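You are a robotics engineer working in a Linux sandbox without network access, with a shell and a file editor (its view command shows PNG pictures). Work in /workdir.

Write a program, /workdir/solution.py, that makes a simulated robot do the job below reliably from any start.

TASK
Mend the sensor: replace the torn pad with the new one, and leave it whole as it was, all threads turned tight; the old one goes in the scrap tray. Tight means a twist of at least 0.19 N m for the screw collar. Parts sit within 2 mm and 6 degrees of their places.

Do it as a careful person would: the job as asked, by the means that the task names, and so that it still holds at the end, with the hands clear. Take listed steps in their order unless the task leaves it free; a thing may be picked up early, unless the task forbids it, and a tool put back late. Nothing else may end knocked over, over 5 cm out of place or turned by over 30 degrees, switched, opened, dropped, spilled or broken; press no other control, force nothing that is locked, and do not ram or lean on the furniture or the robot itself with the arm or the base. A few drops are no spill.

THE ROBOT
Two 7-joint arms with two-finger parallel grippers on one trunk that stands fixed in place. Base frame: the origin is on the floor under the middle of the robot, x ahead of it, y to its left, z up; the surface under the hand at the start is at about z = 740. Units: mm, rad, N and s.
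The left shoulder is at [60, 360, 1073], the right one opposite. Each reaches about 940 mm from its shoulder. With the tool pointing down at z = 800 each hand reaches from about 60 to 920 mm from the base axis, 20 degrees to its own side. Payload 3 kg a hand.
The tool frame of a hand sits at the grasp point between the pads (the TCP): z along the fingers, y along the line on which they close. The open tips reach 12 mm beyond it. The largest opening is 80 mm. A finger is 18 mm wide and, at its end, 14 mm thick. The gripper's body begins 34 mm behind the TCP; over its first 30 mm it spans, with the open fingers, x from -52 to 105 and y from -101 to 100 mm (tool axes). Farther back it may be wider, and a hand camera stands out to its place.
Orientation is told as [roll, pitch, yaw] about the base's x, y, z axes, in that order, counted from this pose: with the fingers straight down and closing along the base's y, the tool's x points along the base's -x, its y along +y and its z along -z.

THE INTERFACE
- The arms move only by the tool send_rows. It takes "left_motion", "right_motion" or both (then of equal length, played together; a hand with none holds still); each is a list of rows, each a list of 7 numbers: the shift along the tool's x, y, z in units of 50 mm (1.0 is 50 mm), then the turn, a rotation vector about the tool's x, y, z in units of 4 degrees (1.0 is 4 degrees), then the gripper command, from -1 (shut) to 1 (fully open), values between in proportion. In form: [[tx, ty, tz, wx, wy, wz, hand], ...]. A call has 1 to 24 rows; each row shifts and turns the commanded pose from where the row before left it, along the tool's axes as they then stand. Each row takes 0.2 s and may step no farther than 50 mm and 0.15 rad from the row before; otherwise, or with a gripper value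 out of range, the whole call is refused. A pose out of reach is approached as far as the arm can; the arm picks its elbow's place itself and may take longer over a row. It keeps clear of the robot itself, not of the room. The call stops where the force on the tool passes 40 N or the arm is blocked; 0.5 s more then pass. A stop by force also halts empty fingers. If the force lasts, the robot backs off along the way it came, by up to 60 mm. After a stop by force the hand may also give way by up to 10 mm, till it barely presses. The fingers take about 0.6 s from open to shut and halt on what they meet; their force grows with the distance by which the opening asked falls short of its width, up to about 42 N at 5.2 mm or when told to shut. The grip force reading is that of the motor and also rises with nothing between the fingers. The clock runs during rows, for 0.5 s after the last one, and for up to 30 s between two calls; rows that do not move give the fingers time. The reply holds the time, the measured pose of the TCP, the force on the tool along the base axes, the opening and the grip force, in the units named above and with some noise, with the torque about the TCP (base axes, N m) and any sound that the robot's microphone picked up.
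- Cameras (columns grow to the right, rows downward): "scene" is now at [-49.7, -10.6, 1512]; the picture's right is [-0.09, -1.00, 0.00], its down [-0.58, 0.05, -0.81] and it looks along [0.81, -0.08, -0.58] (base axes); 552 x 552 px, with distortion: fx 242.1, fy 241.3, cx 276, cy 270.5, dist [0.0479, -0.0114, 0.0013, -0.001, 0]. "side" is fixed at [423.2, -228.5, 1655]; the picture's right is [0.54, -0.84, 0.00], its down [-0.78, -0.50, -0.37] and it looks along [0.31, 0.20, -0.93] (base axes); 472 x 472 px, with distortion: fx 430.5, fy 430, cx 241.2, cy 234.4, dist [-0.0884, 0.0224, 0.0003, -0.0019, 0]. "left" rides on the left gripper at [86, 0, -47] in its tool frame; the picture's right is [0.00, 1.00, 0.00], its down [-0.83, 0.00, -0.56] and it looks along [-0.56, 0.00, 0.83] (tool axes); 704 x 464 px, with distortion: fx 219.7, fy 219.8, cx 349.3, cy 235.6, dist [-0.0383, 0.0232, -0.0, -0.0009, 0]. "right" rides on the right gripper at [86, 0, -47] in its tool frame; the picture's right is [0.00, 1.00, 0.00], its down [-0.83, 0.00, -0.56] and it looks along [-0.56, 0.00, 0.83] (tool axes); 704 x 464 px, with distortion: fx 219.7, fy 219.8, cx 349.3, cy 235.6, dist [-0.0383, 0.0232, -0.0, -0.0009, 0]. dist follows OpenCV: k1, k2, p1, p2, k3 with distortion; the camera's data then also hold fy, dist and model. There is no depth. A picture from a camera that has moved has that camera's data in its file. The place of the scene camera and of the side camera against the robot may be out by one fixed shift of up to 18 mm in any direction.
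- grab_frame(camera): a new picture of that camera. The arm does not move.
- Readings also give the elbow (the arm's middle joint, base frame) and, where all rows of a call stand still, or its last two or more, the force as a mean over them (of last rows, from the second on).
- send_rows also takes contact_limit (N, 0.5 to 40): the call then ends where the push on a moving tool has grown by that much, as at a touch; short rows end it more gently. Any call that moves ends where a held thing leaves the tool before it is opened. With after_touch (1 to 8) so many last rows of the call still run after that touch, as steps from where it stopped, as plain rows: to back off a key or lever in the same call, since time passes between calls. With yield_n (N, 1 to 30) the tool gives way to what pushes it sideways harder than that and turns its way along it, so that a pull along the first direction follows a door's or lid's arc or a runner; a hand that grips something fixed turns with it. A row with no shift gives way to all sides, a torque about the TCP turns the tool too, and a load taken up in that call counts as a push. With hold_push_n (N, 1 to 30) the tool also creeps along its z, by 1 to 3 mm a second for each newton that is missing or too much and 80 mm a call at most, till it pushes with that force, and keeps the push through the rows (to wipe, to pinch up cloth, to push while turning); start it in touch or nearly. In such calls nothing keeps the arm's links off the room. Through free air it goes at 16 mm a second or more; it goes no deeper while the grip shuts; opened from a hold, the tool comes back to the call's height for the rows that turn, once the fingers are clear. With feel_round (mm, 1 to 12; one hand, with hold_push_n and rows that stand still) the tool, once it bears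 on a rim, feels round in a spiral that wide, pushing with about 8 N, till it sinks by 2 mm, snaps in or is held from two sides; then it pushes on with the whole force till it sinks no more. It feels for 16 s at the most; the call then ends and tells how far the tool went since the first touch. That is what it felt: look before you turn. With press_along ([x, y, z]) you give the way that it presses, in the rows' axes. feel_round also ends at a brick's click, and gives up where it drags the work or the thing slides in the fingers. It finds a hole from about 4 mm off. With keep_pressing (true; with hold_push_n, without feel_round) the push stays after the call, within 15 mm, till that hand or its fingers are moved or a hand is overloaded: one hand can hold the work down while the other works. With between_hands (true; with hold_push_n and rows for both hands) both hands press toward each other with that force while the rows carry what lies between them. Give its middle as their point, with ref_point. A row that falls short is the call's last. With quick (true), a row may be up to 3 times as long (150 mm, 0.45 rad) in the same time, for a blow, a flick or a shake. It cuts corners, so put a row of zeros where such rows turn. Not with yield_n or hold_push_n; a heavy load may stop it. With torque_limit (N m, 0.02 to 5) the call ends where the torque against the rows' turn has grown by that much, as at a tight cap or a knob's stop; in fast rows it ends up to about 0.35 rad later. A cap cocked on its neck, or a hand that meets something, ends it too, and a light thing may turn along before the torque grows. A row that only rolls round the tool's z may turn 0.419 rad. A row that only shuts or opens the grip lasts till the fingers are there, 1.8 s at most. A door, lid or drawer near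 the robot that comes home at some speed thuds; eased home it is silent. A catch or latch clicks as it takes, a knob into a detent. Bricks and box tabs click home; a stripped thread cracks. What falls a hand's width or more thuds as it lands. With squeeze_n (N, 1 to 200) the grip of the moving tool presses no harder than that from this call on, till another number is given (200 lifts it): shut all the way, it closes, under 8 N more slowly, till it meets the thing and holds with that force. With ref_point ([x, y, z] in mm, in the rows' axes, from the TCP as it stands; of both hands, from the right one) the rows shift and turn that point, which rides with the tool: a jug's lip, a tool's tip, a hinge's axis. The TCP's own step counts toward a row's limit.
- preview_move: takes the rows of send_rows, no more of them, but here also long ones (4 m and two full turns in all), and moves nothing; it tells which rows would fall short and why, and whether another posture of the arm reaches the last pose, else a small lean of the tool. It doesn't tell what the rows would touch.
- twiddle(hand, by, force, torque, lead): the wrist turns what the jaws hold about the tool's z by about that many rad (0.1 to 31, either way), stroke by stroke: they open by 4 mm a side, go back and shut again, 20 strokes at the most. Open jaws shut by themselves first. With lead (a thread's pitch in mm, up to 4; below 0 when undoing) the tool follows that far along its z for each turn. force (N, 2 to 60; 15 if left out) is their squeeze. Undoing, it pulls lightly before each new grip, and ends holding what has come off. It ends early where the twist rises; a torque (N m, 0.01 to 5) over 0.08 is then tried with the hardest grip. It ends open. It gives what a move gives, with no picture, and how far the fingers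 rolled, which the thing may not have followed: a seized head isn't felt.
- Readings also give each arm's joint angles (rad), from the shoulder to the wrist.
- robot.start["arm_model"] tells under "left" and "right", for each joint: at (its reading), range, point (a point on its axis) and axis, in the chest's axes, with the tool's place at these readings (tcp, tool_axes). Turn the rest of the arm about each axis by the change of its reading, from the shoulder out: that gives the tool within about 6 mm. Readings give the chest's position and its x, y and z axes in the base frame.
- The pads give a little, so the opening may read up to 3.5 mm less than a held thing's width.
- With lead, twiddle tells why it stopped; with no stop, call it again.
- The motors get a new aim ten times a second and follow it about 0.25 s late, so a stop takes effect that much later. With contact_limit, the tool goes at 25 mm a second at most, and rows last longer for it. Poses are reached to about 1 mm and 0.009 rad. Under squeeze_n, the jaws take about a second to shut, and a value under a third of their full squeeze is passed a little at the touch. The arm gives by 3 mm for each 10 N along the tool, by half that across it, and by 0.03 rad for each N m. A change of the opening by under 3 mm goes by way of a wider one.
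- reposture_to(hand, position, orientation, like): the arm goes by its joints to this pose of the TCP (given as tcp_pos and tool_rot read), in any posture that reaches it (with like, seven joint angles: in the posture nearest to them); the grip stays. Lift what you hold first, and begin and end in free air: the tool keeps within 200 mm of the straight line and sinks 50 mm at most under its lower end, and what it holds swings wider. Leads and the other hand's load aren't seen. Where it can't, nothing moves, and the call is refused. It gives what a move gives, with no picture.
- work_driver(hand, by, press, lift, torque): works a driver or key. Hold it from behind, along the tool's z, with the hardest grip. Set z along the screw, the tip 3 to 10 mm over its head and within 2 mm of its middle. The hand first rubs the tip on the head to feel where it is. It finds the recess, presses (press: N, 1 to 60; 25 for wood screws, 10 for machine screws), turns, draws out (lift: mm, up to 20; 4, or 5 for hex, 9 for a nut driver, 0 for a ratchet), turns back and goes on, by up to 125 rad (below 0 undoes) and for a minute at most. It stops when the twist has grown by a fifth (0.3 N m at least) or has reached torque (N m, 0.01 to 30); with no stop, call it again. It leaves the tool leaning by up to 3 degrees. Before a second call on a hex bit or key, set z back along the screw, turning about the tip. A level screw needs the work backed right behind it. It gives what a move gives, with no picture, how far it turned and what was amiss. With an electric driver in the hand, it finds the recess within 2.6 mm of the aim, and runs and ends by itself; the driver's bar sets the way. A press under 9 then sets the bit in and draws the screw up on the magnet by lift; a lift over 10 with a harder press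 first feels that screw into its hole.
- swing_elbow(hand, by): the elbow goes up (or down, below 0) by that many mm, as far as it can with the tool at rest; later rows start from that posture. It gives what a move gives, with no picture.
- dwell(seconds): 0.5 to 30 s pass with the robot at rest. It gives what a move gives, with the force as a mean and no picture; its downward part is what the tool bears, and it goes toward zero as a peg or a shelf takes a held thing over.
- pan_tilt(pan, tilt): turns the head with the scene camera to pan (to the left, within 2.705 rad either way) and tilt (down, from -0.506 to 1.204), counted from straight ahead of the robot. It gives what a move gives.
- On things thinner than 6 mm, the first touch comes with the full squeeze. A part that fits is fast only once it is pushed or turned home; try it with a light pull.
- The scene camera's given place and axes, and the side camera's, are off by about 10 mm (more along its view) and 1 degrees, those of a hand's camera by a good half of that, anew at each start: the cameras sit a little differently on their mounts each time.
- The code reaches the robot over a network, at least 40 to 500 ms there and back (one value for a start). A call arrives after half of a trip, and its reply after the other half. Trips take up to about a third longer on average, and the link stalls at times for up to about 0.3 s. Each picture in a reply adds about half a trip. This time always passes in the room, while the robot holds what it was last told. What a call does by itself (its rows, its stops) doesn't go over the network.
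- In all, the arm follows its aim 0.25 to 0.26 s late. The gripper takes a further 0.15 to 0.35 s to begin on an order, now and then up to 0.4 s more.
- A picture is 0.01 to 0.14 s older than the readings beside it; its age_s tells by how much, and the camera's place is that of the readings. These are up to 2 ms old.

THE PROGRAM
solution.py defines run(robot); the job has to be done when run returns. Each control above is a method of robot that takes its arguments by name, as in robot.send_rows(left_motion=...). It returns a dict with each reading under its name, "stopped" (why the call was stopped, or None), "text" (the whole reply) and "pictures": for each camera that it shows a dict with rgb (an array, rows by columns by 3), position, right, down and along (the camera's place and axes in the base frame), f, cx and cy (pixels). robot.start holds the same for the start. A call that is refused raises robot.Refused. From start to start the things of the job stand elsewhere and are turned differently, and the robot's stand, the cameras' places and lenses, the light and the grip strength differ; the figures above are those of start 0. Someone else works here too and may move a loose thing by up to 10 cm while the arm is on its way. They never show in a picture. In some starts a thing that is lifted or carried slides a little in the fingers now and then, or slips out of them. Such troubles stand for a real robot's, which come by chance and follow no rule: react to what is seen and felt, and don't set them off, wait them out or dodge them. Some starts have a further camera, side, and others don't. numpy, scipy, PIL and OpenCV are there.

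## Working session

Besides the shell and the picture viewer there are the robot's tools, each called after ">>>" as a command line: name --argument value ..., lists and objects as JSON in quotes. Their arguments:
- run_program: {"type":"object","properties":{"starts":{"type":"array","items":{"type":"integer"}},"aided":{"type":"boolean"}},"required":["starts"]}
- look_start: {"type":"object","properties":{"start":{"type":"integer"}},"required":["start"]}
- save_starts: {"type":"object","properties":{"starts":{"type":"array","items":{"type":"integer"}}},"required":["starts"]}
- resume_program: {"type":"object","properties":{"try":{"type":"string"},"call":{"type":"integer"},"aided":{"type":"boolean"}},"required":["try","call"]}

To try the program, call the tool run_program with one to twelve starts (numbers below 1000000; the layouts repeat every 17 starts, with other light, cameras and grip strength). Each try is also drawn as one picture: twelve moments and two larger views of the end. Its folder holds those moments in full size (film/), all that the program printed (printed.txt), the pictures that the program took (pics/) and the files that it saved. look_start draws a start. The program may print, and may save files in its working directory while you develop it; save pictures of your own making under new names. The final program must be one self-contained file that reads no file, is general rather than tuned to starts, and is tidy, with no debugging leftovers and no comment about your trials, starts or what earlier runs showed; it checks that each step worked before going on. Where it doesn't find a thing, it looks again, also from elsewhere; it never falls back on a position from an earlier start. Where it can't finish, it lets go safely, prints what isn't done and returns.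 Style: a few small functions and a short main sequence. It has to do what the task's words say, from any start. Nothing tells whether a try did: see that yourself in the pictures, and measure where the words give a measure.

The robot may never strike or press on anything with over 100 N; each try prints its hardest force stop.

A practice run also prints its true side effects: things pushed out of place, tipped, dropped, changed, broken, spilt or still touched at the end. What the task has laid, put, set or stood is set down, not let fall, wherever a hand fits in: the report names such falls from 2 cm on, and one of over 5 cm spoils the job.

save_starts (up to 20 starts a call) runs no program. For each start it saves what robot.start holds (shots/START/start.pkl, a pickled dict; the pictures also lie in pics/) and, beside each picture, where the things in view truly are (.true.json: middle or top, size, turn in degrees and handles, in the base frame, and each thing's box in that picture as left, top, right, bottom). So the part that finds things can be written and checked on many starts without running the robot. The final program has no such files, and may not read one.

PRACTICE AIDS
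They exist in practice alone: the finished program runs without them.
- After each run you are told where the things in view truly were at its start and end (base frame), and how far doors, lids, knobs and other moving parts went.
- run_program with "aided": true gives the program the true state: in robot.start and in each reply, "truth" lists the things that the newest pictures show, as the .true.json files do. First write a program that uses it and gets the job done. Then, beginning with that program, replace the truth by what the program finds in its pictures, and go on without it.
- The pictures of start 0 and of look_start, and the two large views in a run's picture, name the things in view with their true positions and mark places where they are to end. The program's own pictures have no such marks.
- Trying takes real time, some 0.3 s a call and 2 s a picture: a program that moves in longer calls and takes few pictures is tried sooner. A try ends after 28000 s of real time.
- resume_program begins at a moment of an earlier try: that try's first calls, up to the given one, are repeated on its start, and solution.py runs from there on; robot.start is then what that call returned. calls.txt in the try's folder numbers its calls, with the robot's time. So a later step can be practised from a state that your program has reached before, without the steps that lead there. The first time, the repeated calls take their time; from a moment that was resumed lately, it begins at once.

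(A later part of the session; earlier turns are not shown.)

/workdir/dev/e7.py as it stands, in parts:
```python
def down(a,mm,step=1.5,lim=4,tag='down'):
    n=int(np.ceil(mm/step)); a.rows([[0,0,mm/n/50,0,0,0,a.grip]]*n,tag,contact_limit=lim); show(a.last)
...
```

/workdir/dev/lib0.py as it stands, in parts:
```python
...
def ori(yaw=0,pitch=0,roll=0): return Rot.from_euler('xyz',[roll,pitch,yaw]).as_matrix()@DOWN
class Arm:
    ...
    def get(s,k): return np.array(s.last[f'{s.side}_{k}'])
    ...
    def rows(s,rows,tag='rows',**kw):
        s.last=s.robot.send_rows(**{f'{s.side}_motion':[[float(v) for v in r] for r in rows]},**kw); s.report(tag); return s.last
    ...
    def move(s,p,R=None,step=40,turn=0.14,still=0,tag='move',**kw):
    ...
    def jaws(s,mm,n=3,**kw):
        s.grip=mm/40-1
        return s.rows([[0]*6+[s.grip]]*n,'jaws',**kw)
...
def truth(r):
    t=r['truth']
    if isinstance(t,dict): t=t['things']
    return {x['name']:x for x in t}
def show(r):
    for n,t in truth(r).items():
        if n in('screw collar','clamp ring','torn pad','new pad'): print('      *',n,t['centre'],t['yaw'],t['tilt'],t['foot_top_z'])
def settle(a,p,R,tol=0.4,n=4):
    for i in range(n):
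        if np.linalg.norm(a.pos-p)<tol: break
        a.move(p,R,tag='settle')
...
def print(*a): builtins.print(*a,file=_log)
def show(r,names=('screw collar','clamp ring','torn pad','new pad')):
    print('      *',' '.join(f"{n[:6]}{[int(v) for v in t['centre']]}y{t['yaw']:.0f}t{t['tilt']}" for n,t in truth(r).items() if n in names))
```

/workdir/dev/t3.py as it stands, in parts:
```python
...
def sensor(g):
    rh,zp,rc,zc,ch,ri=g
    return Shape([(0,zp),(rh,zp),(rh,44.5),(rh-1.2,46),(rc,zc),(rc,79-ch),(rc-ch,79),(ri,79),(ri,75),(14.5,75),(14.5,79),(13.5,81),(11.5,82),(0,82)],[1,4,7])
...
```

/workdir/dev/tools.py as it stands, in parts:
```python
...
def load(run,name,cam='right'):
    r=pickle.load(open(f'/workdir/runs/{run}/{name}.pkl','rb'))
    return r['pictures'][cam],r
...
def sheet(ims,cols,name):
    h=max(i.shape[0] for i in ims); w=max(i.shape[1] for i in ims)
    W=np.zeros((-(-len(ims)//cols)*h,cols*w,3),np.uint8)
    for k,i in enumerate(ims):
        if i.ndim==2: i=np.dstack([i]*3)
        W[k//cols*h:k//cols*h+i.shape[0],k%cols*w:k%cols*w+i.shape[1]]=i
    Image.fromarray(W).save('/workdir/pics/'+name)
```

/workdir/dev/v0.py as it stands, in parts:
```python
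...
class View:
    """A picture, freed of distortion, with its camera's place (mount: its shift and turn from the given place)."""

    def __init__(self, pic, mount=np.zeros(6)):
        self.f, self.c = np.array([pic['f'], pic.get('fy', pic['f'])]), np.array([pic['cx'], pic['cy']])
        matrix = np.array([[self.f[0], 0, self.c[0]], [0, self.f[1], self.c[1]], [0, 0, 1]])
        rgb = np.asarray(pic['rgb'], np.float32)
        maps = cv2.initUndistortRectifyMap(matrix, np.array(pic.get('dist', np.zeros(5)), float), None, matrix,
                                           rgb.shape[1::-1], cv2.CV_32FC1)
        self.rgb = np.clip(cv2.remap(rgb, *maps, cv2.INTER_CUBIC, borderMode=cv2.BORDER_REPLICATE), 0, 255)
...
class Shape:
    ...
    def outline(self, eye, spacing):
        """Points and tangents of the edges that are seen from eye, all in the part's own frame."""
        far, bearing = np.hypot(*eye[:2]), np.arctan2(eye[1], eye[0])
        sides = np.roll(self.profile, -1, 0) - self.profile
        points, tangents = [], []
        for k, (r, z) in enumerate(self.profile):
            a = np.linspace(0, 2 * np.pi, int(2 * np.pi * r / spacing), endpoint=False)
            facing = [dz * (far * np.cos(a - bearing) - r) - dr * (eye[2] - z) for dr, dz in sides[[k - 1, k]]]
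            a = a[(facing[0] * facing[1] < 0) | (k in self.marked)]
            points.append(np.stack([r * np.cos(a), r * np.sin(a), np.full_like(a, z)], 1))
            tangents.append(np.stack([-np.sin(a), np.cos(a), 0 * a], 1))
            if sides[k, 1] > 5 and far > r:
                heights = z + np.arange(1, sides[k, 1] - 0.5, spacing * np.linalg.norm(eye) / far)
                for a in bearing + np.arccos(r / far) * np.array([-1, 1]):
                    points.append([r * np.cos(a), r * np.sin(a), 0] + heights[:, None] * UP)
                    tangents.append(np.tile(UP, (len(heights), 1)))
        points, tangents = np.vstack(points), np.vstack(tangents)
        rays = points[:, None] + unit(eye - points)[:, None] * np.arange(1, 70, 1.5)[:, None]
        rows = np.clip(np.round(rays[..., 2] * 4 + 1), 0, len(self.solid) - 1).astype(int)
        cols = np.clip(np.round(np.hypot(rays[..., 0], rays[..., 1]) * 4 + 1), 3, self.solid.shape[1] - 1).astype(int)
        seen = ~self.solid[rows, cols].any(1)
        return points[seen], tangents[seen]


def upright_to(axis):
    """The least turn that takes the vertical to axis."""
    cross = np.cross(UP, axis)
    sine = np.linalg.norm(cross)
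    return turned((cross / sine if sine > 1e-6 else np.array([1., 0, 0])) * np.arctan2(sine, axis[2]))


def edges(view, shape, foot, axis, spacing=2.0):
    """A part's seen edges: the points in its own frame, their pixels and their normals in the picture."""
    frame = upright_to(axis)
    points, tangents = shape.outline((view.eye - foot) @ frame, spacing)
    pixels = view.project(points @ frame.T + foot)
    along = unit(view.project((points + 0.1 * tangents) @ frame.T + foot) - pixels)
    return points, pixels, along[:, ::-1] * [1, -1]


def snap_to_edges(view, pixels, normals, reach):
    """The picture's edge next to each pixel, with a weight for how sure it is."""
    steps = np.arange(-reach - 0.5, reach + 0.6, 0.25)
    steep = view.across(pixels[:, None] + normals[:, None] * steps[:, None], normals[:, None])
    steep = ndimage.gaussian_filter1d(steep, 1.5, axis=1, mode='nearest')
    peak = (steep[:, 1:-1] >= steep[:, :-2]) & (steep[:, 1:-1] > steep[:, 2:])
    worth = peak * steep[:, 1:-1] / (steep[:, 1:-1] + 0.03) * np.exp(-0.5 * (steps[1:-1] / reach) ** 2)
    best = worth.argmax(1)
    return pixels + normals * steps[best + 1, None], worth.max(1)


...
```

View /workdir/pics/fit_pad.png

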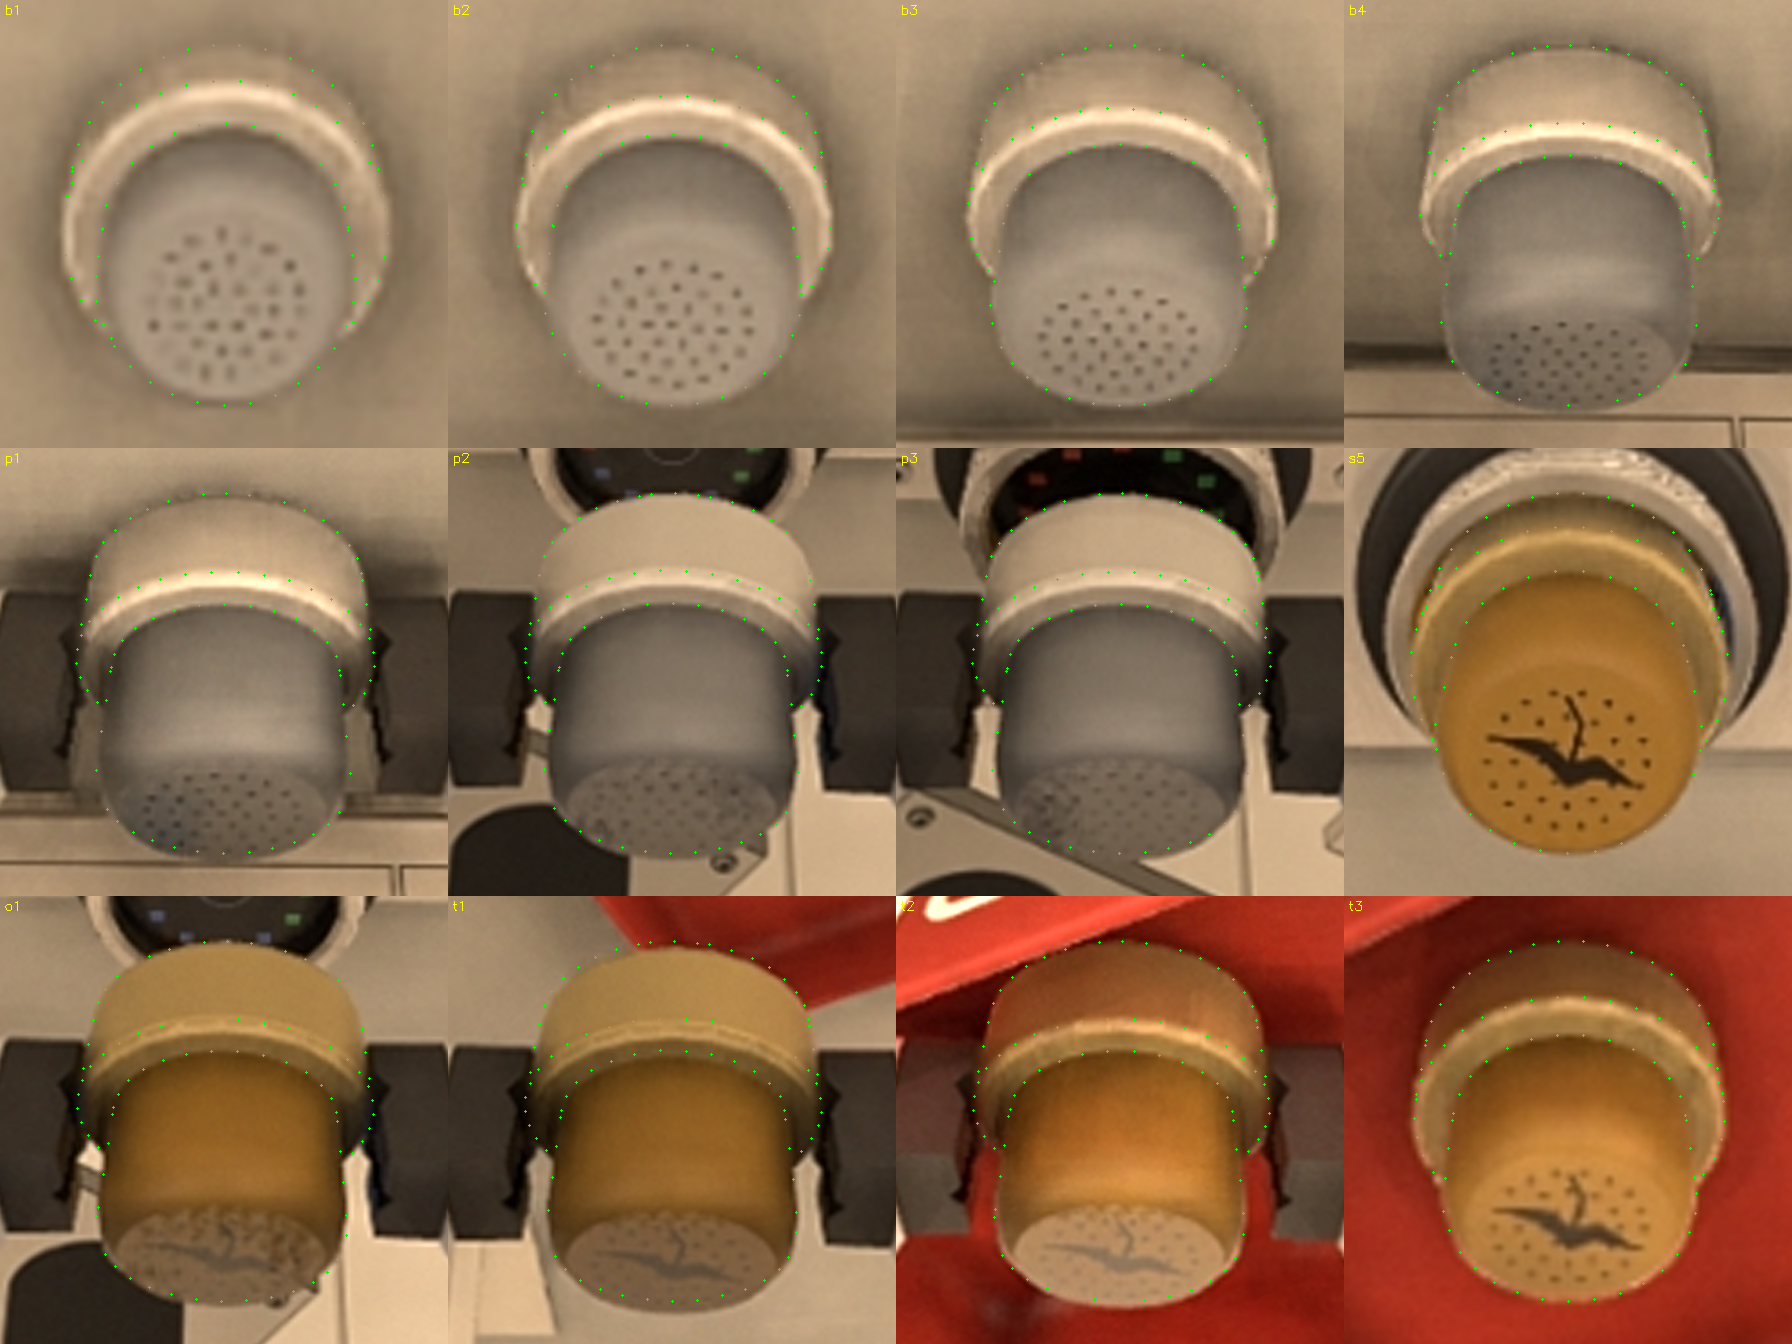

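```bash
cd /workdir && cat > dev/e10.py <<'E'
def run(robot):
    T=truth(robot.start)
    a=Arm(robot,'right'); b=Arm(robot,'left')
    c=np.array(T['screw collar']['centre'][:2])
    b.move([450,380,1050],ori()); a.last=b.last
    a.move([*c,850],ori()); a.move([*c,806],ori(),step=20); settle(a,[*c,806],ori(),0.6,2)
    a.jaws(0,1,squeeze_n=30)
    def turn(deg,n=1,**kw):
        a.rows([[0,0,deg/360*1.5/50,0,0,deg/4,-1]]*n+[[0]*6+[-1]]*1,'turn%+.1f'%(deg*n),**kw); show(a.last,('screw collar',))
    for i in range(10): turn(-1.5)
    turn(-10,4)
    for i in range(8): turn(4)
    for i in range(30):
        turn(1.5)
        if abs(a.get('wrist_torque')[2])>1.3: break
    a.jaws(80,1); show(a.last,('screw collar',)); print(truth(a.last)['screw collar'])
    a.move([*c,850],ori())
E
cat dev/lib0.py dev/e10.py > solution.py
```

```text
(no output)
```

>>> run_program --starts '[0]' --aided true

```text
start 0: the program ran to its end; ended at 89 s after 57 calls; force stops 0; side effects: none; picture: runs/012_start0/film.png
truly, at the start (base frame, mm): new pad middle [783.0, -282.0, 755.0], turned 145.0 degrees; clamp ring middle [720.0, -150.0, 810.0], turned -90.0 degrees; screw collar middle [720.0, -150.0, 802.0], turned -90.0 degrees; torn pad middle [720.0, -150.0, 807.0], turned -90.0 degrees; scrap top [698.0, 128.0, 744.0], turned -62.0 degrees; spares dish middle [592.0, -343.0, 747.0], turned -81.0 degrees; cradle bracket middle [480.0, -210.0, 760.0], turned 91.0 degrees; scrap tray middle [698.0, 128.0, 754.0], turned -62.0 degrees
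truly, at the end (base frame, mm): new pad middle [783.0, -282.0, 755.0], turned 145.0 degrees; clamp ring middle [720.0, -150.0, 810.0], turned -90.0 degrees; screw collar middle [720.0, -150.0, 802.0], turned -90.0 degrees; torn pad middle [720.0, -150.0, 807.0], turned -90.0 degrees; scrap top [698.0, 128.0, 744.0], turned -62.0 degrees; touch sensor leaflet middle [934.0, -184.0, 873.0], turned -89.0 degrees; spares dish middle [592.0, -343.0, 747.0], turned -81.0 degrees; cradle bracket middle [480.0, -210.0, 760.0], turned 91.0 degrees; scrap tray middle [698.0, 128.0, 754.0], turned -62.0 degrees
```

```bash
cd /workdir && python3 - <<'E'
import re
L=open('runs/012_start0/log.txt').read().split('\n')
out=''
for l in L:
    if l.startswith('turn'):
        m=re.match(r'(\S+) t (\S+) p \[(.*?)\] r \[(.*?)\] F \[(.*?)\] T \[(.*?)\] w (\S+) g (\S+)',l)
        out+='\n%s yaw %.1f F[%s] Tz %s w %s g %s'%(m[1],float(m[4].split()[2])*57.3,' '.join(m[5].split()),m[6].split()[2],m[7],m[8])
    elif l.strip().startswith('*'): out+=l
    elif 'mean force' not in l or len(l)>90: out+='\n'+l
print(out)
E
```

```text
move t 2.0 p [ 448.7  380.1 1050.5] r [-0.003 -0.002 -0.002] F [ 0.2 -0.8  0.7] T [ 0.02 -0.01 -0.01] w 79.8 g 0.0 
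move t 4.8 p [ 719.  -148.2  849.5] r [-0.002  0.003  0.   ] F [ 0.2 -0.1  1.1] T [ 0.02 -0.03  0.02] w 79.8 g 0.0 
move t 6.4 p [ 720.5 -150.8  805.6] r [0. 0. 0.] F [-0.9 -0.8  0.1] T [-0.02 -0.04  0.02] w 79.8 g 0.0 
settle t 7.7 p [ 720.2 -149.8  805.3] r [0. 0. 0.] F [-0.9 -0.6 -0.5] T [-0.01 -0.02  0.04] w 79.8 g 0.0 
settle t 8.9 p [ 720.2 -150.8  806.4] r [0. 0. 0.] F [-0.4  0.  -0.1] T [-0.02  0.02 -0.01] w 79.8 g 0.1 
jaws t 11.8 p [ 720.2 -150.1  806.5] r [0. 0. 0.] F [-0.6  0.  -0.8] T [ 0.01 -0.01  0.  ] w 57.8 g 25.7 
turn-1.5 yaw 0.9 F[1. 2.9 0.1] Tz -0.32 w 57.8 g 25.5      * screw [720, -150, 802]y-89t0
turn-1.5 yaw 2.3 F[0.2 1.2 -0.2] Tz -0.34 w 57.8 g 25.1      * screw [720, -150, 802]y-88t0
turn-1.5 yaw 4.1 F[2.2 2.5 0.2] Tz -0.3 w 57.8 g 25.4      * screw [720, -150, 802]y-86t0
turn-1.5 yaw 5.6 F[2.5 2.7 0.2] Tz -0.3 w 57.8 g 25.2      * screw [720, -150, 802]y-84t0
turn-1.5 yaw 6.9 F[1.4 2.8 0.4] Tz -0.31 w 57.8 g 25.4      * screw [720, -150, 802]y-83t0
turn-1.5 yaw 8.5 F[1.7 2.8 0.5] Tz -0.32 w 57.8 g 25.1      * screw [720, -150, 802]y-82t0
turn-1.5 yaw 10.0 F[2.5 3.3 0.] Tz -0.28 w 57.8 g 25.1      * screw [720, -150, 802]y-80t0
turn-1.5 yaw 11.7 F[1.6 2.2 -1.] Tz -0.2 w 57.8 g 25.2      * screw [720, -150, 802]y-79t0
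turn-1.5 yaw 13.2 F[3.6 2.8 -0.8] Tz -0.23 w 57.8 g 25.6      * screw [720, -150, 802]y-77t0
turn-1.5 yaw 14.4 F[4.7 3.9 0.4] Tz -0.23 w 57.8 g 25.3      * screw [720, -150, 802]y-76t0
turn-40.0 yaw 55.1 F[2.5 3. 0.3] Tz -0.02 w 57.8 g 25.3      * screw [720, -150, 803]y-35t0
turn+4.0 yaw 51.2 F[-2.1 2.5 0.3] Tz 0.02 w 57.8 g 25.4      * screw [720, -150, 803]y-39t0
turn+4.0 yaw 47.2 F[-1.4 1.4 0.3] Tz 0. w 57.8 g 24.9      * screw [720, -150, 803]y-43t0
turn+4.0 yaw 43.1 F[-1.1 2.1 0.] Tz 0.07 w 57.8 g 25.0      * screw [720, -150, 803]y-47t0
turn+4.0 yaw 39.0 F[2. 4.2 0.4] Tz 0.02 w 57.8 g 25.6      * screw [720, -150, 803]y-51t0
turn+4.0 yaw 35.3 F[-1.4 1.7 0.] Tz -0.04 w 57.8 g 25.7      * screw [720, -150, 803]y-55t0
turn+4.0 yaw 31.3 F[-3. 2.6 -0.1] Tz 0.01 w 57.8 g 25.2      * screw [720, -150, 803]y-59t0
turn+4.0 yaw 27.2 F[-1.7 2.6 -0.1] Tz 0.05 w 57.8 g 25.2      * screw [720, -150, 803]y-63t0
turn+4.0 yaw 23.1 F[-0.7 -0.7 -0.3] Tz 0.04 w 57.8 g 25.3      * screw [720, -150, 802]y-67t0
turn+1.5 yaw 21.7 F[1.7 2.1 -2.9] Tz 0.13 w 57.8 g 24.9      * screw [720, -150, 802]y-69t0
turn+1.5 yaw 20.5 F[2.1 1.5 -2.7] Tz 0.13 w 57.8 g 25.3      * screw [720, -150, 802]y-70t0
turn+1.5 yaw 18.9 F[2.2 2.4 -2.8] Tz 0.16 w 57.8 g 25.0      * screw [720, -150, 802]y-71t0
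turn+1.5 yaw 17.3 F[1.8 2.7 -2.9] Tz 0.16 w 57.8 g 25.5      * screw [720, -150, 802]y-73t0
turn+1.5 yaw 16.2 F[1.7 2. -2.4] Tz 0.21 w 57.8 g 25.0      * screw [720, -150, 802]y-74t0
turn+1.5 yaw 14.6 F[1.5 1.7 -1.9] Tz 0.21 w 57.8 g 25.5      * screw [720, -150, 802]y-76t0
turn+1.5 yaw 13.0 F[0.1 2.2 -1.4] Tz 0.2 w 57.8 g 25.6      * screw [720, -150, 802]y-77t0
turn+1.5 yaw 11.5 F[1.9 2.3 -1.9] Tz 0.24 w 57.8 g 24.9      * screw [720, -150, 802]y-79t0
turn+1.5 yaw 10.3 F[0.9 1.7 -2.7] Tz 0.3 w 57.8 g 25.0      * screw [720, -150, 802]y-80t0
turn+1.5 yaw 8.6 F[1.7 2.3 -1.7] Tz 0.3 w 57.8 g 25.7      * screw [720, -150, 802]y-81t0
turn+1.5 yaw 7.1 F[1.7 1.8 -2.4] Tz 0.33 w 57.8 g 24.7      * screw [720, -150, 802]y-83t0
turn+1.5 yaw 5.8 F[1.3 2.5 -2.3] Tz 0.33 w 57.8 g 25.2      * screw [720, -150, 802]y-84t0
turn+1.5 yaw 4.2 F[1.4 1.9 -1.9] Tz 0.34 w 57.8 g 25.1      * screw [720, -150, 802]y-86t0
turn+1.5 yaw 2.8 F[2.2 2.2 -2.5] Tz 0.33 w 57.8 g 25.7      * screw [720, -150, 802]y-87t0
turn+1.5 yaw 1.1 F[1. 0.3 -3.8] Tz 0.32 w 57.8 g 25.1      * screw [720, -150, 802]y-89t0
turn+1.5 yaw -0.2 F[-0.4 -0.5 -0.4] Tz 0.41 w 57.8 g 25.4      * screw [720, -150, 802]y-90t0
turn+1.5 yaw -1.4 F[0.1 -0.8 -0.5] Tz 0.63 w 57.8 g 25.6      * screw [720, -150, 802]y-90t0
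turn+1.5 yaw -3.1 F[-1.7 0.1 -0.2] Tz 0.51 w 57.7 g 25.1      * screw [720, -150, 802]y-90t0
turn+1.5 yaw -4.7 F[-2. 2.4 -1.1] Tz 0.38 w 57.1 g 24.6      * screw [720, -150, 802]y-90t0
turn+1.5 yaw -6.0 F[-1.3 2.5 -0.7] Tz 0.45 w 57.6 g 24.1      * screw [720, -150, 802]y-90t0
turn+1.5 yaw -8.2 F[0.6 0. -0.2] Tz 0.18 w 57.2 g 23.1      * screw [720, -150, 802]y-90t0
turn+1.5 yaw -9.9 F[3.6 -0.1 -0.2] Tz 0.26 w 56.5 g 25.2      * screw [720, -150, 802]y-90t0
turn+1.5 yaw -11.1 F[2.2 0. -0.4] Tz 0.2 w 56.9 g 24.1      * screw [720, -150, 802]y-90t0
turn+1.5 yaw -11.7 F[-1.1 -0.7 -0.2] Tz 0.76 w 57.0 g 24.0      * screw [720, -150, 802]y-90t0
turn+1.5 yaw -12.9 F[-0.6 0. -0.4] Tz 0.9 w 57.0 g 25.7      * screw [720, -150, 802]y-90t0
turn+1.5 yaw -14.6 F[-0.1 -0.2 0.2] Tz 0.89 w 57.1 g 26.6      * screw [720, -150, 802]y-90t0
turn+1.5 yaw -15.7 F[0.2 -0.2 0.8] Tz 0.88 w 57.2 g 26.8      * screw [720, -150, 802]y-90t0
turn+1.5 yaw -17.7 F[-1. 2.3 0.7] Tz 0.71 w 57.2 g 27.8      * screw [720, -150, 802]y-90t0
turn+1.5 yaw -19.1 F[0.1 1.7 0.3] Tz 0.82 w 57.6 g 28.0      * screw [720, -150, 802]y-90t0
turn+1.5 yaw -21.0 F[0.3 -0.3 0.1] Tz 0.68 w 57.7 g 25.3      * screw [720, -150, 802]y-90t0
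jaws t 87.0 p [ 720.3 -150.2  806.9] r [ 0.    -0.004 -0.386] F [-0.5 -0.1 -1.2] T [ 0.   -0.02  0.03] w 79.8 g 0.1       * screw [720, -150, 802]y-90t0
{'name': 'screw collar', 'centre': [720.0, -150.0, 802.0], 'size': [58.0, 58.0, 33.0], 'yaw': -90.0, 'tilt': 0, 'foot_top_z': [786.0, 819.0]}
move t 88.7 p [ 720.1 -150.1  849.9] r [ 0.002 -0.004  0.007] F [ 0.1  0.7 -1.5] T [-0.01  0.03 -0.03] w 79.8 g 0.1 
```

```bash
cd /workdir && python3 - <<'E'
import json,glob,pickle,numpy as np
for s in range(17):
    T={}
    for f in glob.glob(f'shots/{s}/pics/*.true.json'):
        for t in json.load(open(f))['things']: T[t['name']]=t
    P={k:np.array(T[n]['centre'][:2]) for k,n in dict(S='screw collar',N='new pad',T='scrap tray',D='spares dish',L='touch sensor leaflet').items() if n in T}
    d=lambda k:(int(np.hypot(*(P[k]-[60,-360]))),int(np.hypot(*(P[k]-[60,360])))) if k in P else None
    lf=''
    if 'L' in P:
        a=np.radians(T['touch sensor leaflet']['yaw']+90); n=np.array([np.cos(a),np.sin(a)])
        lf='foot-S %d foot-N %d foot-T %d'%tuple(-(P[k]-P['L'])@n-96 if k in P else -1 for k in 'SNT')
    print(s,'S',P['S'],d('S'),'N',P.get('N'),d('N'),'T',P['T'],d('T'),'|SN|',int(np.linalg.norm(P['S']-P['N'])) if 'N' in P else None,'|ST|',int(np.linalg.norm(P['S']-P['T'])),lf)
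d=pickle.load(open('shots/0/start.pkl','rb')); print(d.keys()); print(d['arm_model']['right'])
E
grep -h "out of reach" -r runs/*/log.txt runs/*/printed.txt | cut -c1-300 | head; cat runs/012_start0/calls.txt | head -8
```

```text
0 S [ 720. -150.] (692, 834) N [ 783. -282.] (727, 966) T [698. 128.] (803, 678) |SN| 146 |ST| 278 
1 S [670.  50.] (734, 684) N [534.  44.] (622, 569) T [586. 260.] (813, 535) |SN| 136 |ST| 226 foot-S 146 foot-N 274 foot-T 291
2 S [770. -50.] (774, 819) N [ 832. -226.] (783, 969) T [762. 180.] (885, 724) |SN| 186 |ST| 230 
3 S [670. -50.] (684, 734) N [521. -44.] (558, 612) T [671. 227.] (847, 625) |SN| 149 |ST| 277 
4 S [670.  50.] (734, 684) N [558.  93.] (673, 565) T [575. 292.] (830, 519) |SN| 119 |ST| 259 
5 S [ 720. -150.] (692, 834) N [ 571. -419.] (514, 931) T [622. -36.] (648, 687) |SN| 307 |ST| 150 
6 S [720.   0.] (751, 751) N [791. -60.] (790, 843) T [655. 165.] (793, 626) |SN| 92 |ST| 177 foot-S 164 foot-N 105 foot-T 199
7 S [670.  50.] (734, 684) N [774. -51.] (777, 823) T [649. 228.] (832, 603) |SN| 144 |ST| 179 
8 S [ 670. -150.] (645, 795) N [ 722. -274.] (667, 916) T [653.  50.] (720, 669) |SN| 134 |ST| 200 
9 S [ 670. -100.] (663, 764) N [ 548. -194.] (515, 738) T [651.  51.] (719, 666) |SN| 154 |ST| 152 foot-S 114 foot-N 235 foot-T 136
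10 S [ 670. -150.] (645, 795) N [ 740. -239.] (690, 906) T [743.  48.] (795, 750) |SN| 113 |ST| 211 
11 S [ 670. -150.] (645, 795) N [ 540. -172.] (515, 716) T [661.  24.] (713, 688) |SN| 131 |ST| 174 
12 S [720.  50.] (776, 729) N [745. -62.] (747, 804) T [692. 321.] (929, 633) |SN| 114 |ST| 272 
13 S [670.   0.] (708, 708) N [ 770. -166.] (736, 883) T [805. 246.] (960, 753) |SN| 193 |ST| 280 
14 S [670.  50.] (734, 684) N [ 673. -198.] (634, 828) T [613. 233.] (810, 567) |SN| 248 |ST| 191 
15 S [670.   0.] (708, 708) N [576.  19.] (640, 618) T [686. 156.] (811, 658) |SN| 95 |ST| 156 
16 S [670. -50.] (684, 734) N [ 777. -176.] (740, 895) T [721. 221.] (880, 675) |SN| 165 |ST| 275 foot-S 195 foot-N 68 foot-T 192
dict_keys(['stopped', 'text', 'time_s', 'left_tcp_pos', 'left_tool_rot', 'left_wrist_force', 'left_wrist_torque', 'left_grip_width', 'left_grip_force', 'left_joint angles', 'left_elbow', 'right_tcp_pos', 'right_tool_rot', 'right_wrist_force', 'right_wrist_torque', 'right_grip_width', 'right_grip_force', 'right_joint angles', 'right_elbow', 'chest position', 'chest axes', 'head pan, tilt', 'pictures', 'arm_model'])
{'at': [-0.02548, -0.14242, 0.0082, 2.36178, 0.0014, 0.92223, -0.01798], 'range': [[-2.86234, 2.86234], [-1.72788, 1.72788], [-2.86234, 2.86234], [0.10472, 3.03687], [-2.86234, 2.86234], [-0.57596, 3.12414], [-3.64774, 2.07694]], 'point': [[60.0, -360.0, 0.0], [60.0, -360.0, 0.0], [15.2, -358.9, 312.8], [96.8, -360.3, 324.5], [452.6, -366.6, 158.3], [452.6, -366.6, 158.3], [540.6, -368.2, 51.3]], 'axis': [[0.0, 0.0, 1.0], [0.0254, 0.9997, 0.0], [-0.1419, 0.0036, 0.9899], [0.0173, 0.9999, -0.0012], [0.7969, -0.0145, -0.604], [0.0182, 0.9998, 0.0], [0.0001, 0.0, -1.0]], 'slides': [False, False, False, False, False, False, False], 'tcp': [540.6, -368.2, -48.7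], 'tool_axes': [[-1.0, 0.0002, -0.0001], [0.0002, 1.0, 0.0], [0.0001, 0.0, -1.0]]}
     >> right hand out of reach, approached as far as the arm can: row 7 (row 7: the arm would meet the other arm; short by 28.0 mm and 0.0 rad)
     >> right hand out of reach, approached as far as the arm can: row 2 (row 2: the arm would meet the other arm; short by 10.0 mm and 0.0 rad)
1 2.0 s send_rows
2 4.8 s send_rows
3 6.4 s send_rows
4 7.7 s send_rows
5 8.9 s send_rows
6 11.8 s send_rows
7 13.2 s send_rows
8 14.6 s send_rows
```

```bash
cd /workdir && cat > dev/main.py <<'E'
"""Mends the touch sensor: collar, ring and torn pad come off, the new pad, ring and collar go on.

All parts are round, so each is found by fitting its profile to the edges in a hand camera's picture.
Lengths are in mm; a part's pose is its foot (the middle of its underside) and its axis."""
from collections import namedtuple

import cv2
import numpy as np
from scipy import ndimage, optimize
from scipy.spatial.transform import Rotation

UP = np.array([0., 0., 1.])
TABLE_GUESS = 740.        # the table's height until it has been felt
REACH = 785.              # from the shoulder, with the tool pointing down
TIPS = 12.3               # the fingertips' length beyond the TCP
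TRAVEL = 120.             # the TCP's height over the table that clears all things on it
PITCH = 1.5               # of the collar's thread
TIGHT = 0.32              # N m; well over the 0.19 that is asked for
STROKE = (-70., 90.)      # the yaws, in degrees, between which the hand turns the collar
TRAY_SIZE, TRAY_FLOOR, TRAY_RIM = (110., 140.), 4., 28.

Pose = namedtuple('Pose', 'foot axis')


class Mishap(Exception):
    """A step went wrong; it may be tried again."""


# Geometry

def unit(v):
    return v / np.maximum(np.linalg.norm(v, axis=-1, keepdims=True), 1e-9)


def apart(a, b):
    """The distance in the table's plane."""
    return np.linalg.norm(np.asarray(a)[..., :2] - np.asarray(b)[..., :2], axis=-1)


def tilt(axis):
    return np.degrees(np.arccos(np.clip(axis[2], -1, 1)))


def turned(rotvec):
    return Rotation.from_rotvec(rotvec).as_matrix()


def upright_to(axis):
    """The least turn that takes the vertical to axis."""
    cross = np.cross(UP, axis)
    sine = np.linalg.norm(cross)
    return turned((cross / sine if sine > 1e-6 else np.array([1., 0, 0])) * np.arctan2(sine, axis[2]))


def tool_axes(yaw=0., pitch=0., roll=0.):
    return Rotation.from_euler('xyz', [roll, pitch, yaw], degrees=True).as_matrix() * [-1, 1, -1]


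def circle(radius, height, count=24):
    a = np.linspace(0, 2 * np.pi, count, endpoint=False)
    return np.stack([radius * np.cos(a), radius * np.sin(a), np.full(count, float(height))], 1)


class Shape:
    """A round part: its profile (radius, height), counter-clockwise, and the corners that always show as edges."""

    def __init__(self, profile, marked):
        self.profile, self.marked = np.array(profile, float), marked
        self.radius, self.height = self.profile.max(0)
        solid = np.zeros((int(self.height * 4) + 4, int(self.radius * 4) + 4), np.uint8)
        cv2.fillPoly(solid, [np.round(self.profile * 4 + 1).astype(np.int32)], 1)
        self.solid = cv2.erode(solid, np.ones((3, 3), np.uint8))

    def outline(self, eye, spacing):
        """Points and tangents of the edges that are seen from eye, all in the part's own frame."""
        far, bearing = np.hypot(*eye[:2]), np.arctan2(eye[1], eye[0])
        sides = np.roll(self.profile, -1, 0) - self.profile
        points, tangents = [], []
        for k, (r, z) in enumerate(self.profile):
            a = np.linspace(0, 2 * np.pi, int(2 * np.pi * r / spacing), endpoint=False)
            facing = [dz * (far * np.cos(a - bearing) - r) - dr * (eye[2] - z) for dr, dz in sides[[k - 1, k]]]
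            a = a[(facing[0] * facing[1] < 0) | (k in self.marked)]
            points.append(np.stack([r * np.cos(a), r * np.sin(a), np.full_like(a, z)], 1))
            tangents.append(np.stack([-np.sin(a), np.cos(a), 0 * a], 1))
            if sides[k, 1] > 5 and far > r:
                heights = z + np.arange(1, sides[k, 1] - 0.5, spacing * np.linalg.norm(eye) / far)
                for a in bearing + np.arccos(r / far) * np.array([-1, 1]):
                    points.append([r * np.cos(a), r * np.sin(a), 0] + heights[:, None] * UP)
                    tangents.append(np.tile(UP, (len(heights), 1)))
        points, tangents = np.vstack(points), np.vstack(tangents)
        rays = points[:, None] + unit(eye - points)[:, None] * np.arange(1, 70, 1.5)[:, None]
        rows = np.clip(np.round(rays[..., 2] * 4 + 1), 0, len(self.solid) - 1).astype(int)
        cols = np.clip(np.round(np.hypot(rays[..., 0], rays[..., 1]) * 4 + 1), 3, self.solid.shape[1] - 1).astype(int)
        seen = ~self.solid[rows, cols].any(1)
        return points[seen], tangents[seen]


# face: a circle (radius, height) that shows the part's colour; warmth: the range of log(red / blue) there;
# grip: the TCP's height over the foot; seat, entry: the foot's heights over the table in the sensor and at its mouth.
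Part = namedtuple('Part', 'name shape face warmth grip seat entry', defaults=(0, 0, 0))
BLUE, GREY, ORANGE = (-9, -0.6), (-0.45, 0.35), (0.5, 9)
PAD = Shape([(0, 0), (17.5, 0), (18.9, 1.4), (18.9, 13.4), (18, 14.3), (14.3, 14.3), (14.3, 27.2), (13.5, 29.2),
             (11.5, 30), (0, 30)], [3, 5])
TORN_PAD = Part('torn pad', PAD, (10, 30), ORANGE, 18.3, 52, 57)
NEW_PAD = Part('new pad', PAD, (10, 30), GREY, 18.3, 52, 57)
RING = Part('clamp ring', Shape([(16.6, 0), (22.5, 0), (22.5, 9.2), (15.1, 9.2)], [2, 3]), (19, 9), ORANGE, 13.3, 66, 82)
COLLAR = Part('screw collar', Shape([(25, 0), (27.3, 0), (28.4, 2), (28.4, 30.8), (26.4, 33.4), (18.2, 33.4), (18.2, 28.6),
                                     (25, 28.6)], [5]), (22.5, 33), BLUE, 20, 46, 76)
SENSOR = Part('sensor', Shape([(0, 8.7), (29.7, 8.7), (29.7, 44.5), (28.5, 46), (28.6, 48.4), (28.6, 77), (26.6, 79),
                               (18.2, 79), (18.2, 75), (14.5, 75), (14.5, 79), (13.5, 81), (11.5, 82), (0, 82)],
                              [1, 4, 7]), (22.5, 79), BLUE)


# Pictures

def sample(image, pixels, outside=0.):
    return cv2.remap(image, pixels.astype(np.float32), None, cv2.INTER_LINEAR, borderValue=(outside,) * 4)


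class View:
    """A picture, freed of distortion, with its camera's place (mount: its shift and turn from the given place)."""

    def __init__(self, pic, mount):
        self.f, self.c = np.array([pic['f'], pic.get('fy', pic['f'])]), np.array([pic['cx'], pic['cy']])
        matrix = np.array([[self.f[0], 0, self.c[0]], [0, self.f[1], self.c[1]], [0, 0, 1]])
        rgb = np.asarray(pic['rgb'], np.float32)
        maps = cv2.initUndistortRectifyMap(matrix, np.array(pic.get('dist', np.zeros(5)), float), None, matrix,
                                           rgb.shape[1::-1], cv2.CV_32FC1)
        self.rgb = np.clip(cv2.remap(rgb, *maps, cv2.INTER_CUBIC, borderMode=cv2.BORDER_REPLICATE), 0, 255)
        axes = Rotation.from_matrix(np.array([pic['right'], pic['down'], pic['along']]).T).as_matrix()
        self.given = np.array(pic['position'], float), axes
        self.set_mount(mount)
        soft = cv2.GaussianBlur(self.rgb, (0, 0), 0.7)
        grey = soft.mean(2, keepdims=True)
        tones = np.dstack([grey, 2 * (soft - grey)])
        level = 32 * (cv2.GaussianBlur(grey, (0, 0), 6)[..., None] + 12)
        self.slope = [cv2.Scharr(tones, -1, 1, 0) / level, cv2.Scharr(tones, -1, 0, 1) / level]
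        ratios = np.log(soft[..., :1] + 4) - np.log(soft[..., 1:] + 4)
        self.redness, self.warmth = np.moveaxis(ratios - np.median(ratios, (0, 1)), 2, 0).copy()

    def set_mount(self, mount):
        eye, axes = self.given
        self.eye, self.axes = eye + axes @ mount[:3], axes @ turned(mount[3:])

    def project(self, points):
        local = (points - self.eye) @ self.axes
        return local[..., :2] / np.maximum(local[..., 2:], 1) * self.f + self.c

    def on_plane(self, pixel, z):
        ray = np.append((np.asarray(pixel) - self.c) / self.f, 1) @ self.axes.T
        return self.eye + ray * (z - self.eye[2]) / min(ray[2], -1e-3)

    def across(self, pixels, normals):
        """How steeply the tones change along the normals."""
        gx, gy = (sample(slope, pixels) for slope in self.slope)
        return np.linalg.norm(gx * normals[..., :1] + gy * normals[..., 1:], axis=-1)

    def shows_colour(self, part, pose):
        face = self.project(circle(*part.face) @ upright_to(pose.axis).T + pose.foot)
        return part.warmth[0] < np.median(sample(self.warmth, face[None])) < part.warmth[1]


def edges(view, shape, pose, spacing=2.):
    """A part's seen edges: the points in its own frame, their pixels and their normals in the picture."""
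    frame = upright_to(pose.axis)
    points, tangents = shape.outline((view.eye - pose.foot) @ frame, spacing)
    pixels = view.project(points @ frame.T + pose.foot)
    along = unit(view.project((points + 0.1 * tangents) @ frame.T + pose.foot) - pixels)
    return points, pixels, along[:, ::-1] * [1, -1]


def snap_to_edges(view, pixels, normals, reach):
    """The picture's edge next to each pixel, with a weight for how sure it is."""
    steps = np.arange(-reach - 0.5, reach + 0.6, 0.25)
    steep = view.across(pixels[:, None] + normals[:, None] * steps[:, None], normals[:, None])
    steep = ndimage.gaussian_filter1d(steep, 1.5, axis=1, mode='nearest')
    peak = (steep[:, 1:-1] >= steep[:, :-2]) & (steep[:, 1:-1] > steep[:, 2:])
    worth = peak * steep[:, 1:-1] / (steep[:, 1:-1] + 0.03) * np.exp(-0.5 * (steps[1:-1] / reach) ** 2)
    return pixels + normals * steps[worth.argmax(1) + 1, None], worth.max(1)


def agreement(view, shape, pose):
    """From 0 (as by chance) to 1: how well the picture's edges run along the part's."""
    _, pixels, normals = edges(view, shape, pose)
    near = pixels[:, None] + normals[:, None] * np.array([-1, 0, 1.])[:, None]
    across, along = (view.across(near, n[:, None]) ** 2 for n in (normals, normals[:, ::-1] * [1, -1]))
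    return float(((across - along).sum(1) / ((across + along).sum(1) + 3 * 0.012 ** 2)).mean())


def adjust(views, shape, pose_of, start, spread, reaches=(5, 3, 2, 1.5, 1.5)):
    """Fits parameters, each known to within its spread, till the edges of pose_of(parameters) lie on those in the views."""
    start, spread = np.array(start, float), np.array(spread, float)
    x = np.zeros(len(start))
    for reach in reaches:
        pose = pose_of(start + x * spread)
        matches = []
        for view in views:
            points, pixels, normals = edges(view, shape, pose)
            matches.append((view, points, normals, *snap_to_edges(view, pixels, normals, reach)))

        def misses(x):
            foot, axis = pose_of(start + x * spread)
            frame = upright_to(axis)
            return np.concatenate([((view.project(points @ frame.T + foot) - found) * normals).sum(1)
                                   for view, points, normals, found, _ in matches])

        sure = np.concatenate([match[4] for match in matches])
        for _ in range(3):
            miss = misses(x)
            slopes = np.stack([(misses(x + 1e-3 * e) - miss) / 1e-3 for e in np.eye(len(x))], 1)
            weighted = slopes.T * (sure / (1 + (2.5 * miss / reach) ** 2) ** 2)
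            x = x - np.linalg.solve(weighted @ slopes + np.eye(len(x)), weighted @ miss + x)
    return start + x * spread


def fit(views, shape, guesses, rise=2., lean=0.03):
    """The agreement and the pose of the best fit from these guesses; rise and lean: how unsure height and axis are."""
    fits = []
    for guess in guesses:
        def pose_of(p):
            return Pose(p[:3], upright_to(guess.axis) @ unit(np.append(p[3:], 1)))
        pose = pose_of(adjust(views, shape, pose_of, [*guess.foot, 0, 0], [5, 5, rise, lean, lean]))
        fits.append((np.mean([agreement(view, shape, pose) for view in views]), pose))
    return max(fits, key=lambda found: found[0])


def candidates(view, shape, near, within, count):
    """The poses that suit the picture's edges best, with the axis and height of near and within so many mm of it."""
    gx, gy = view.slope
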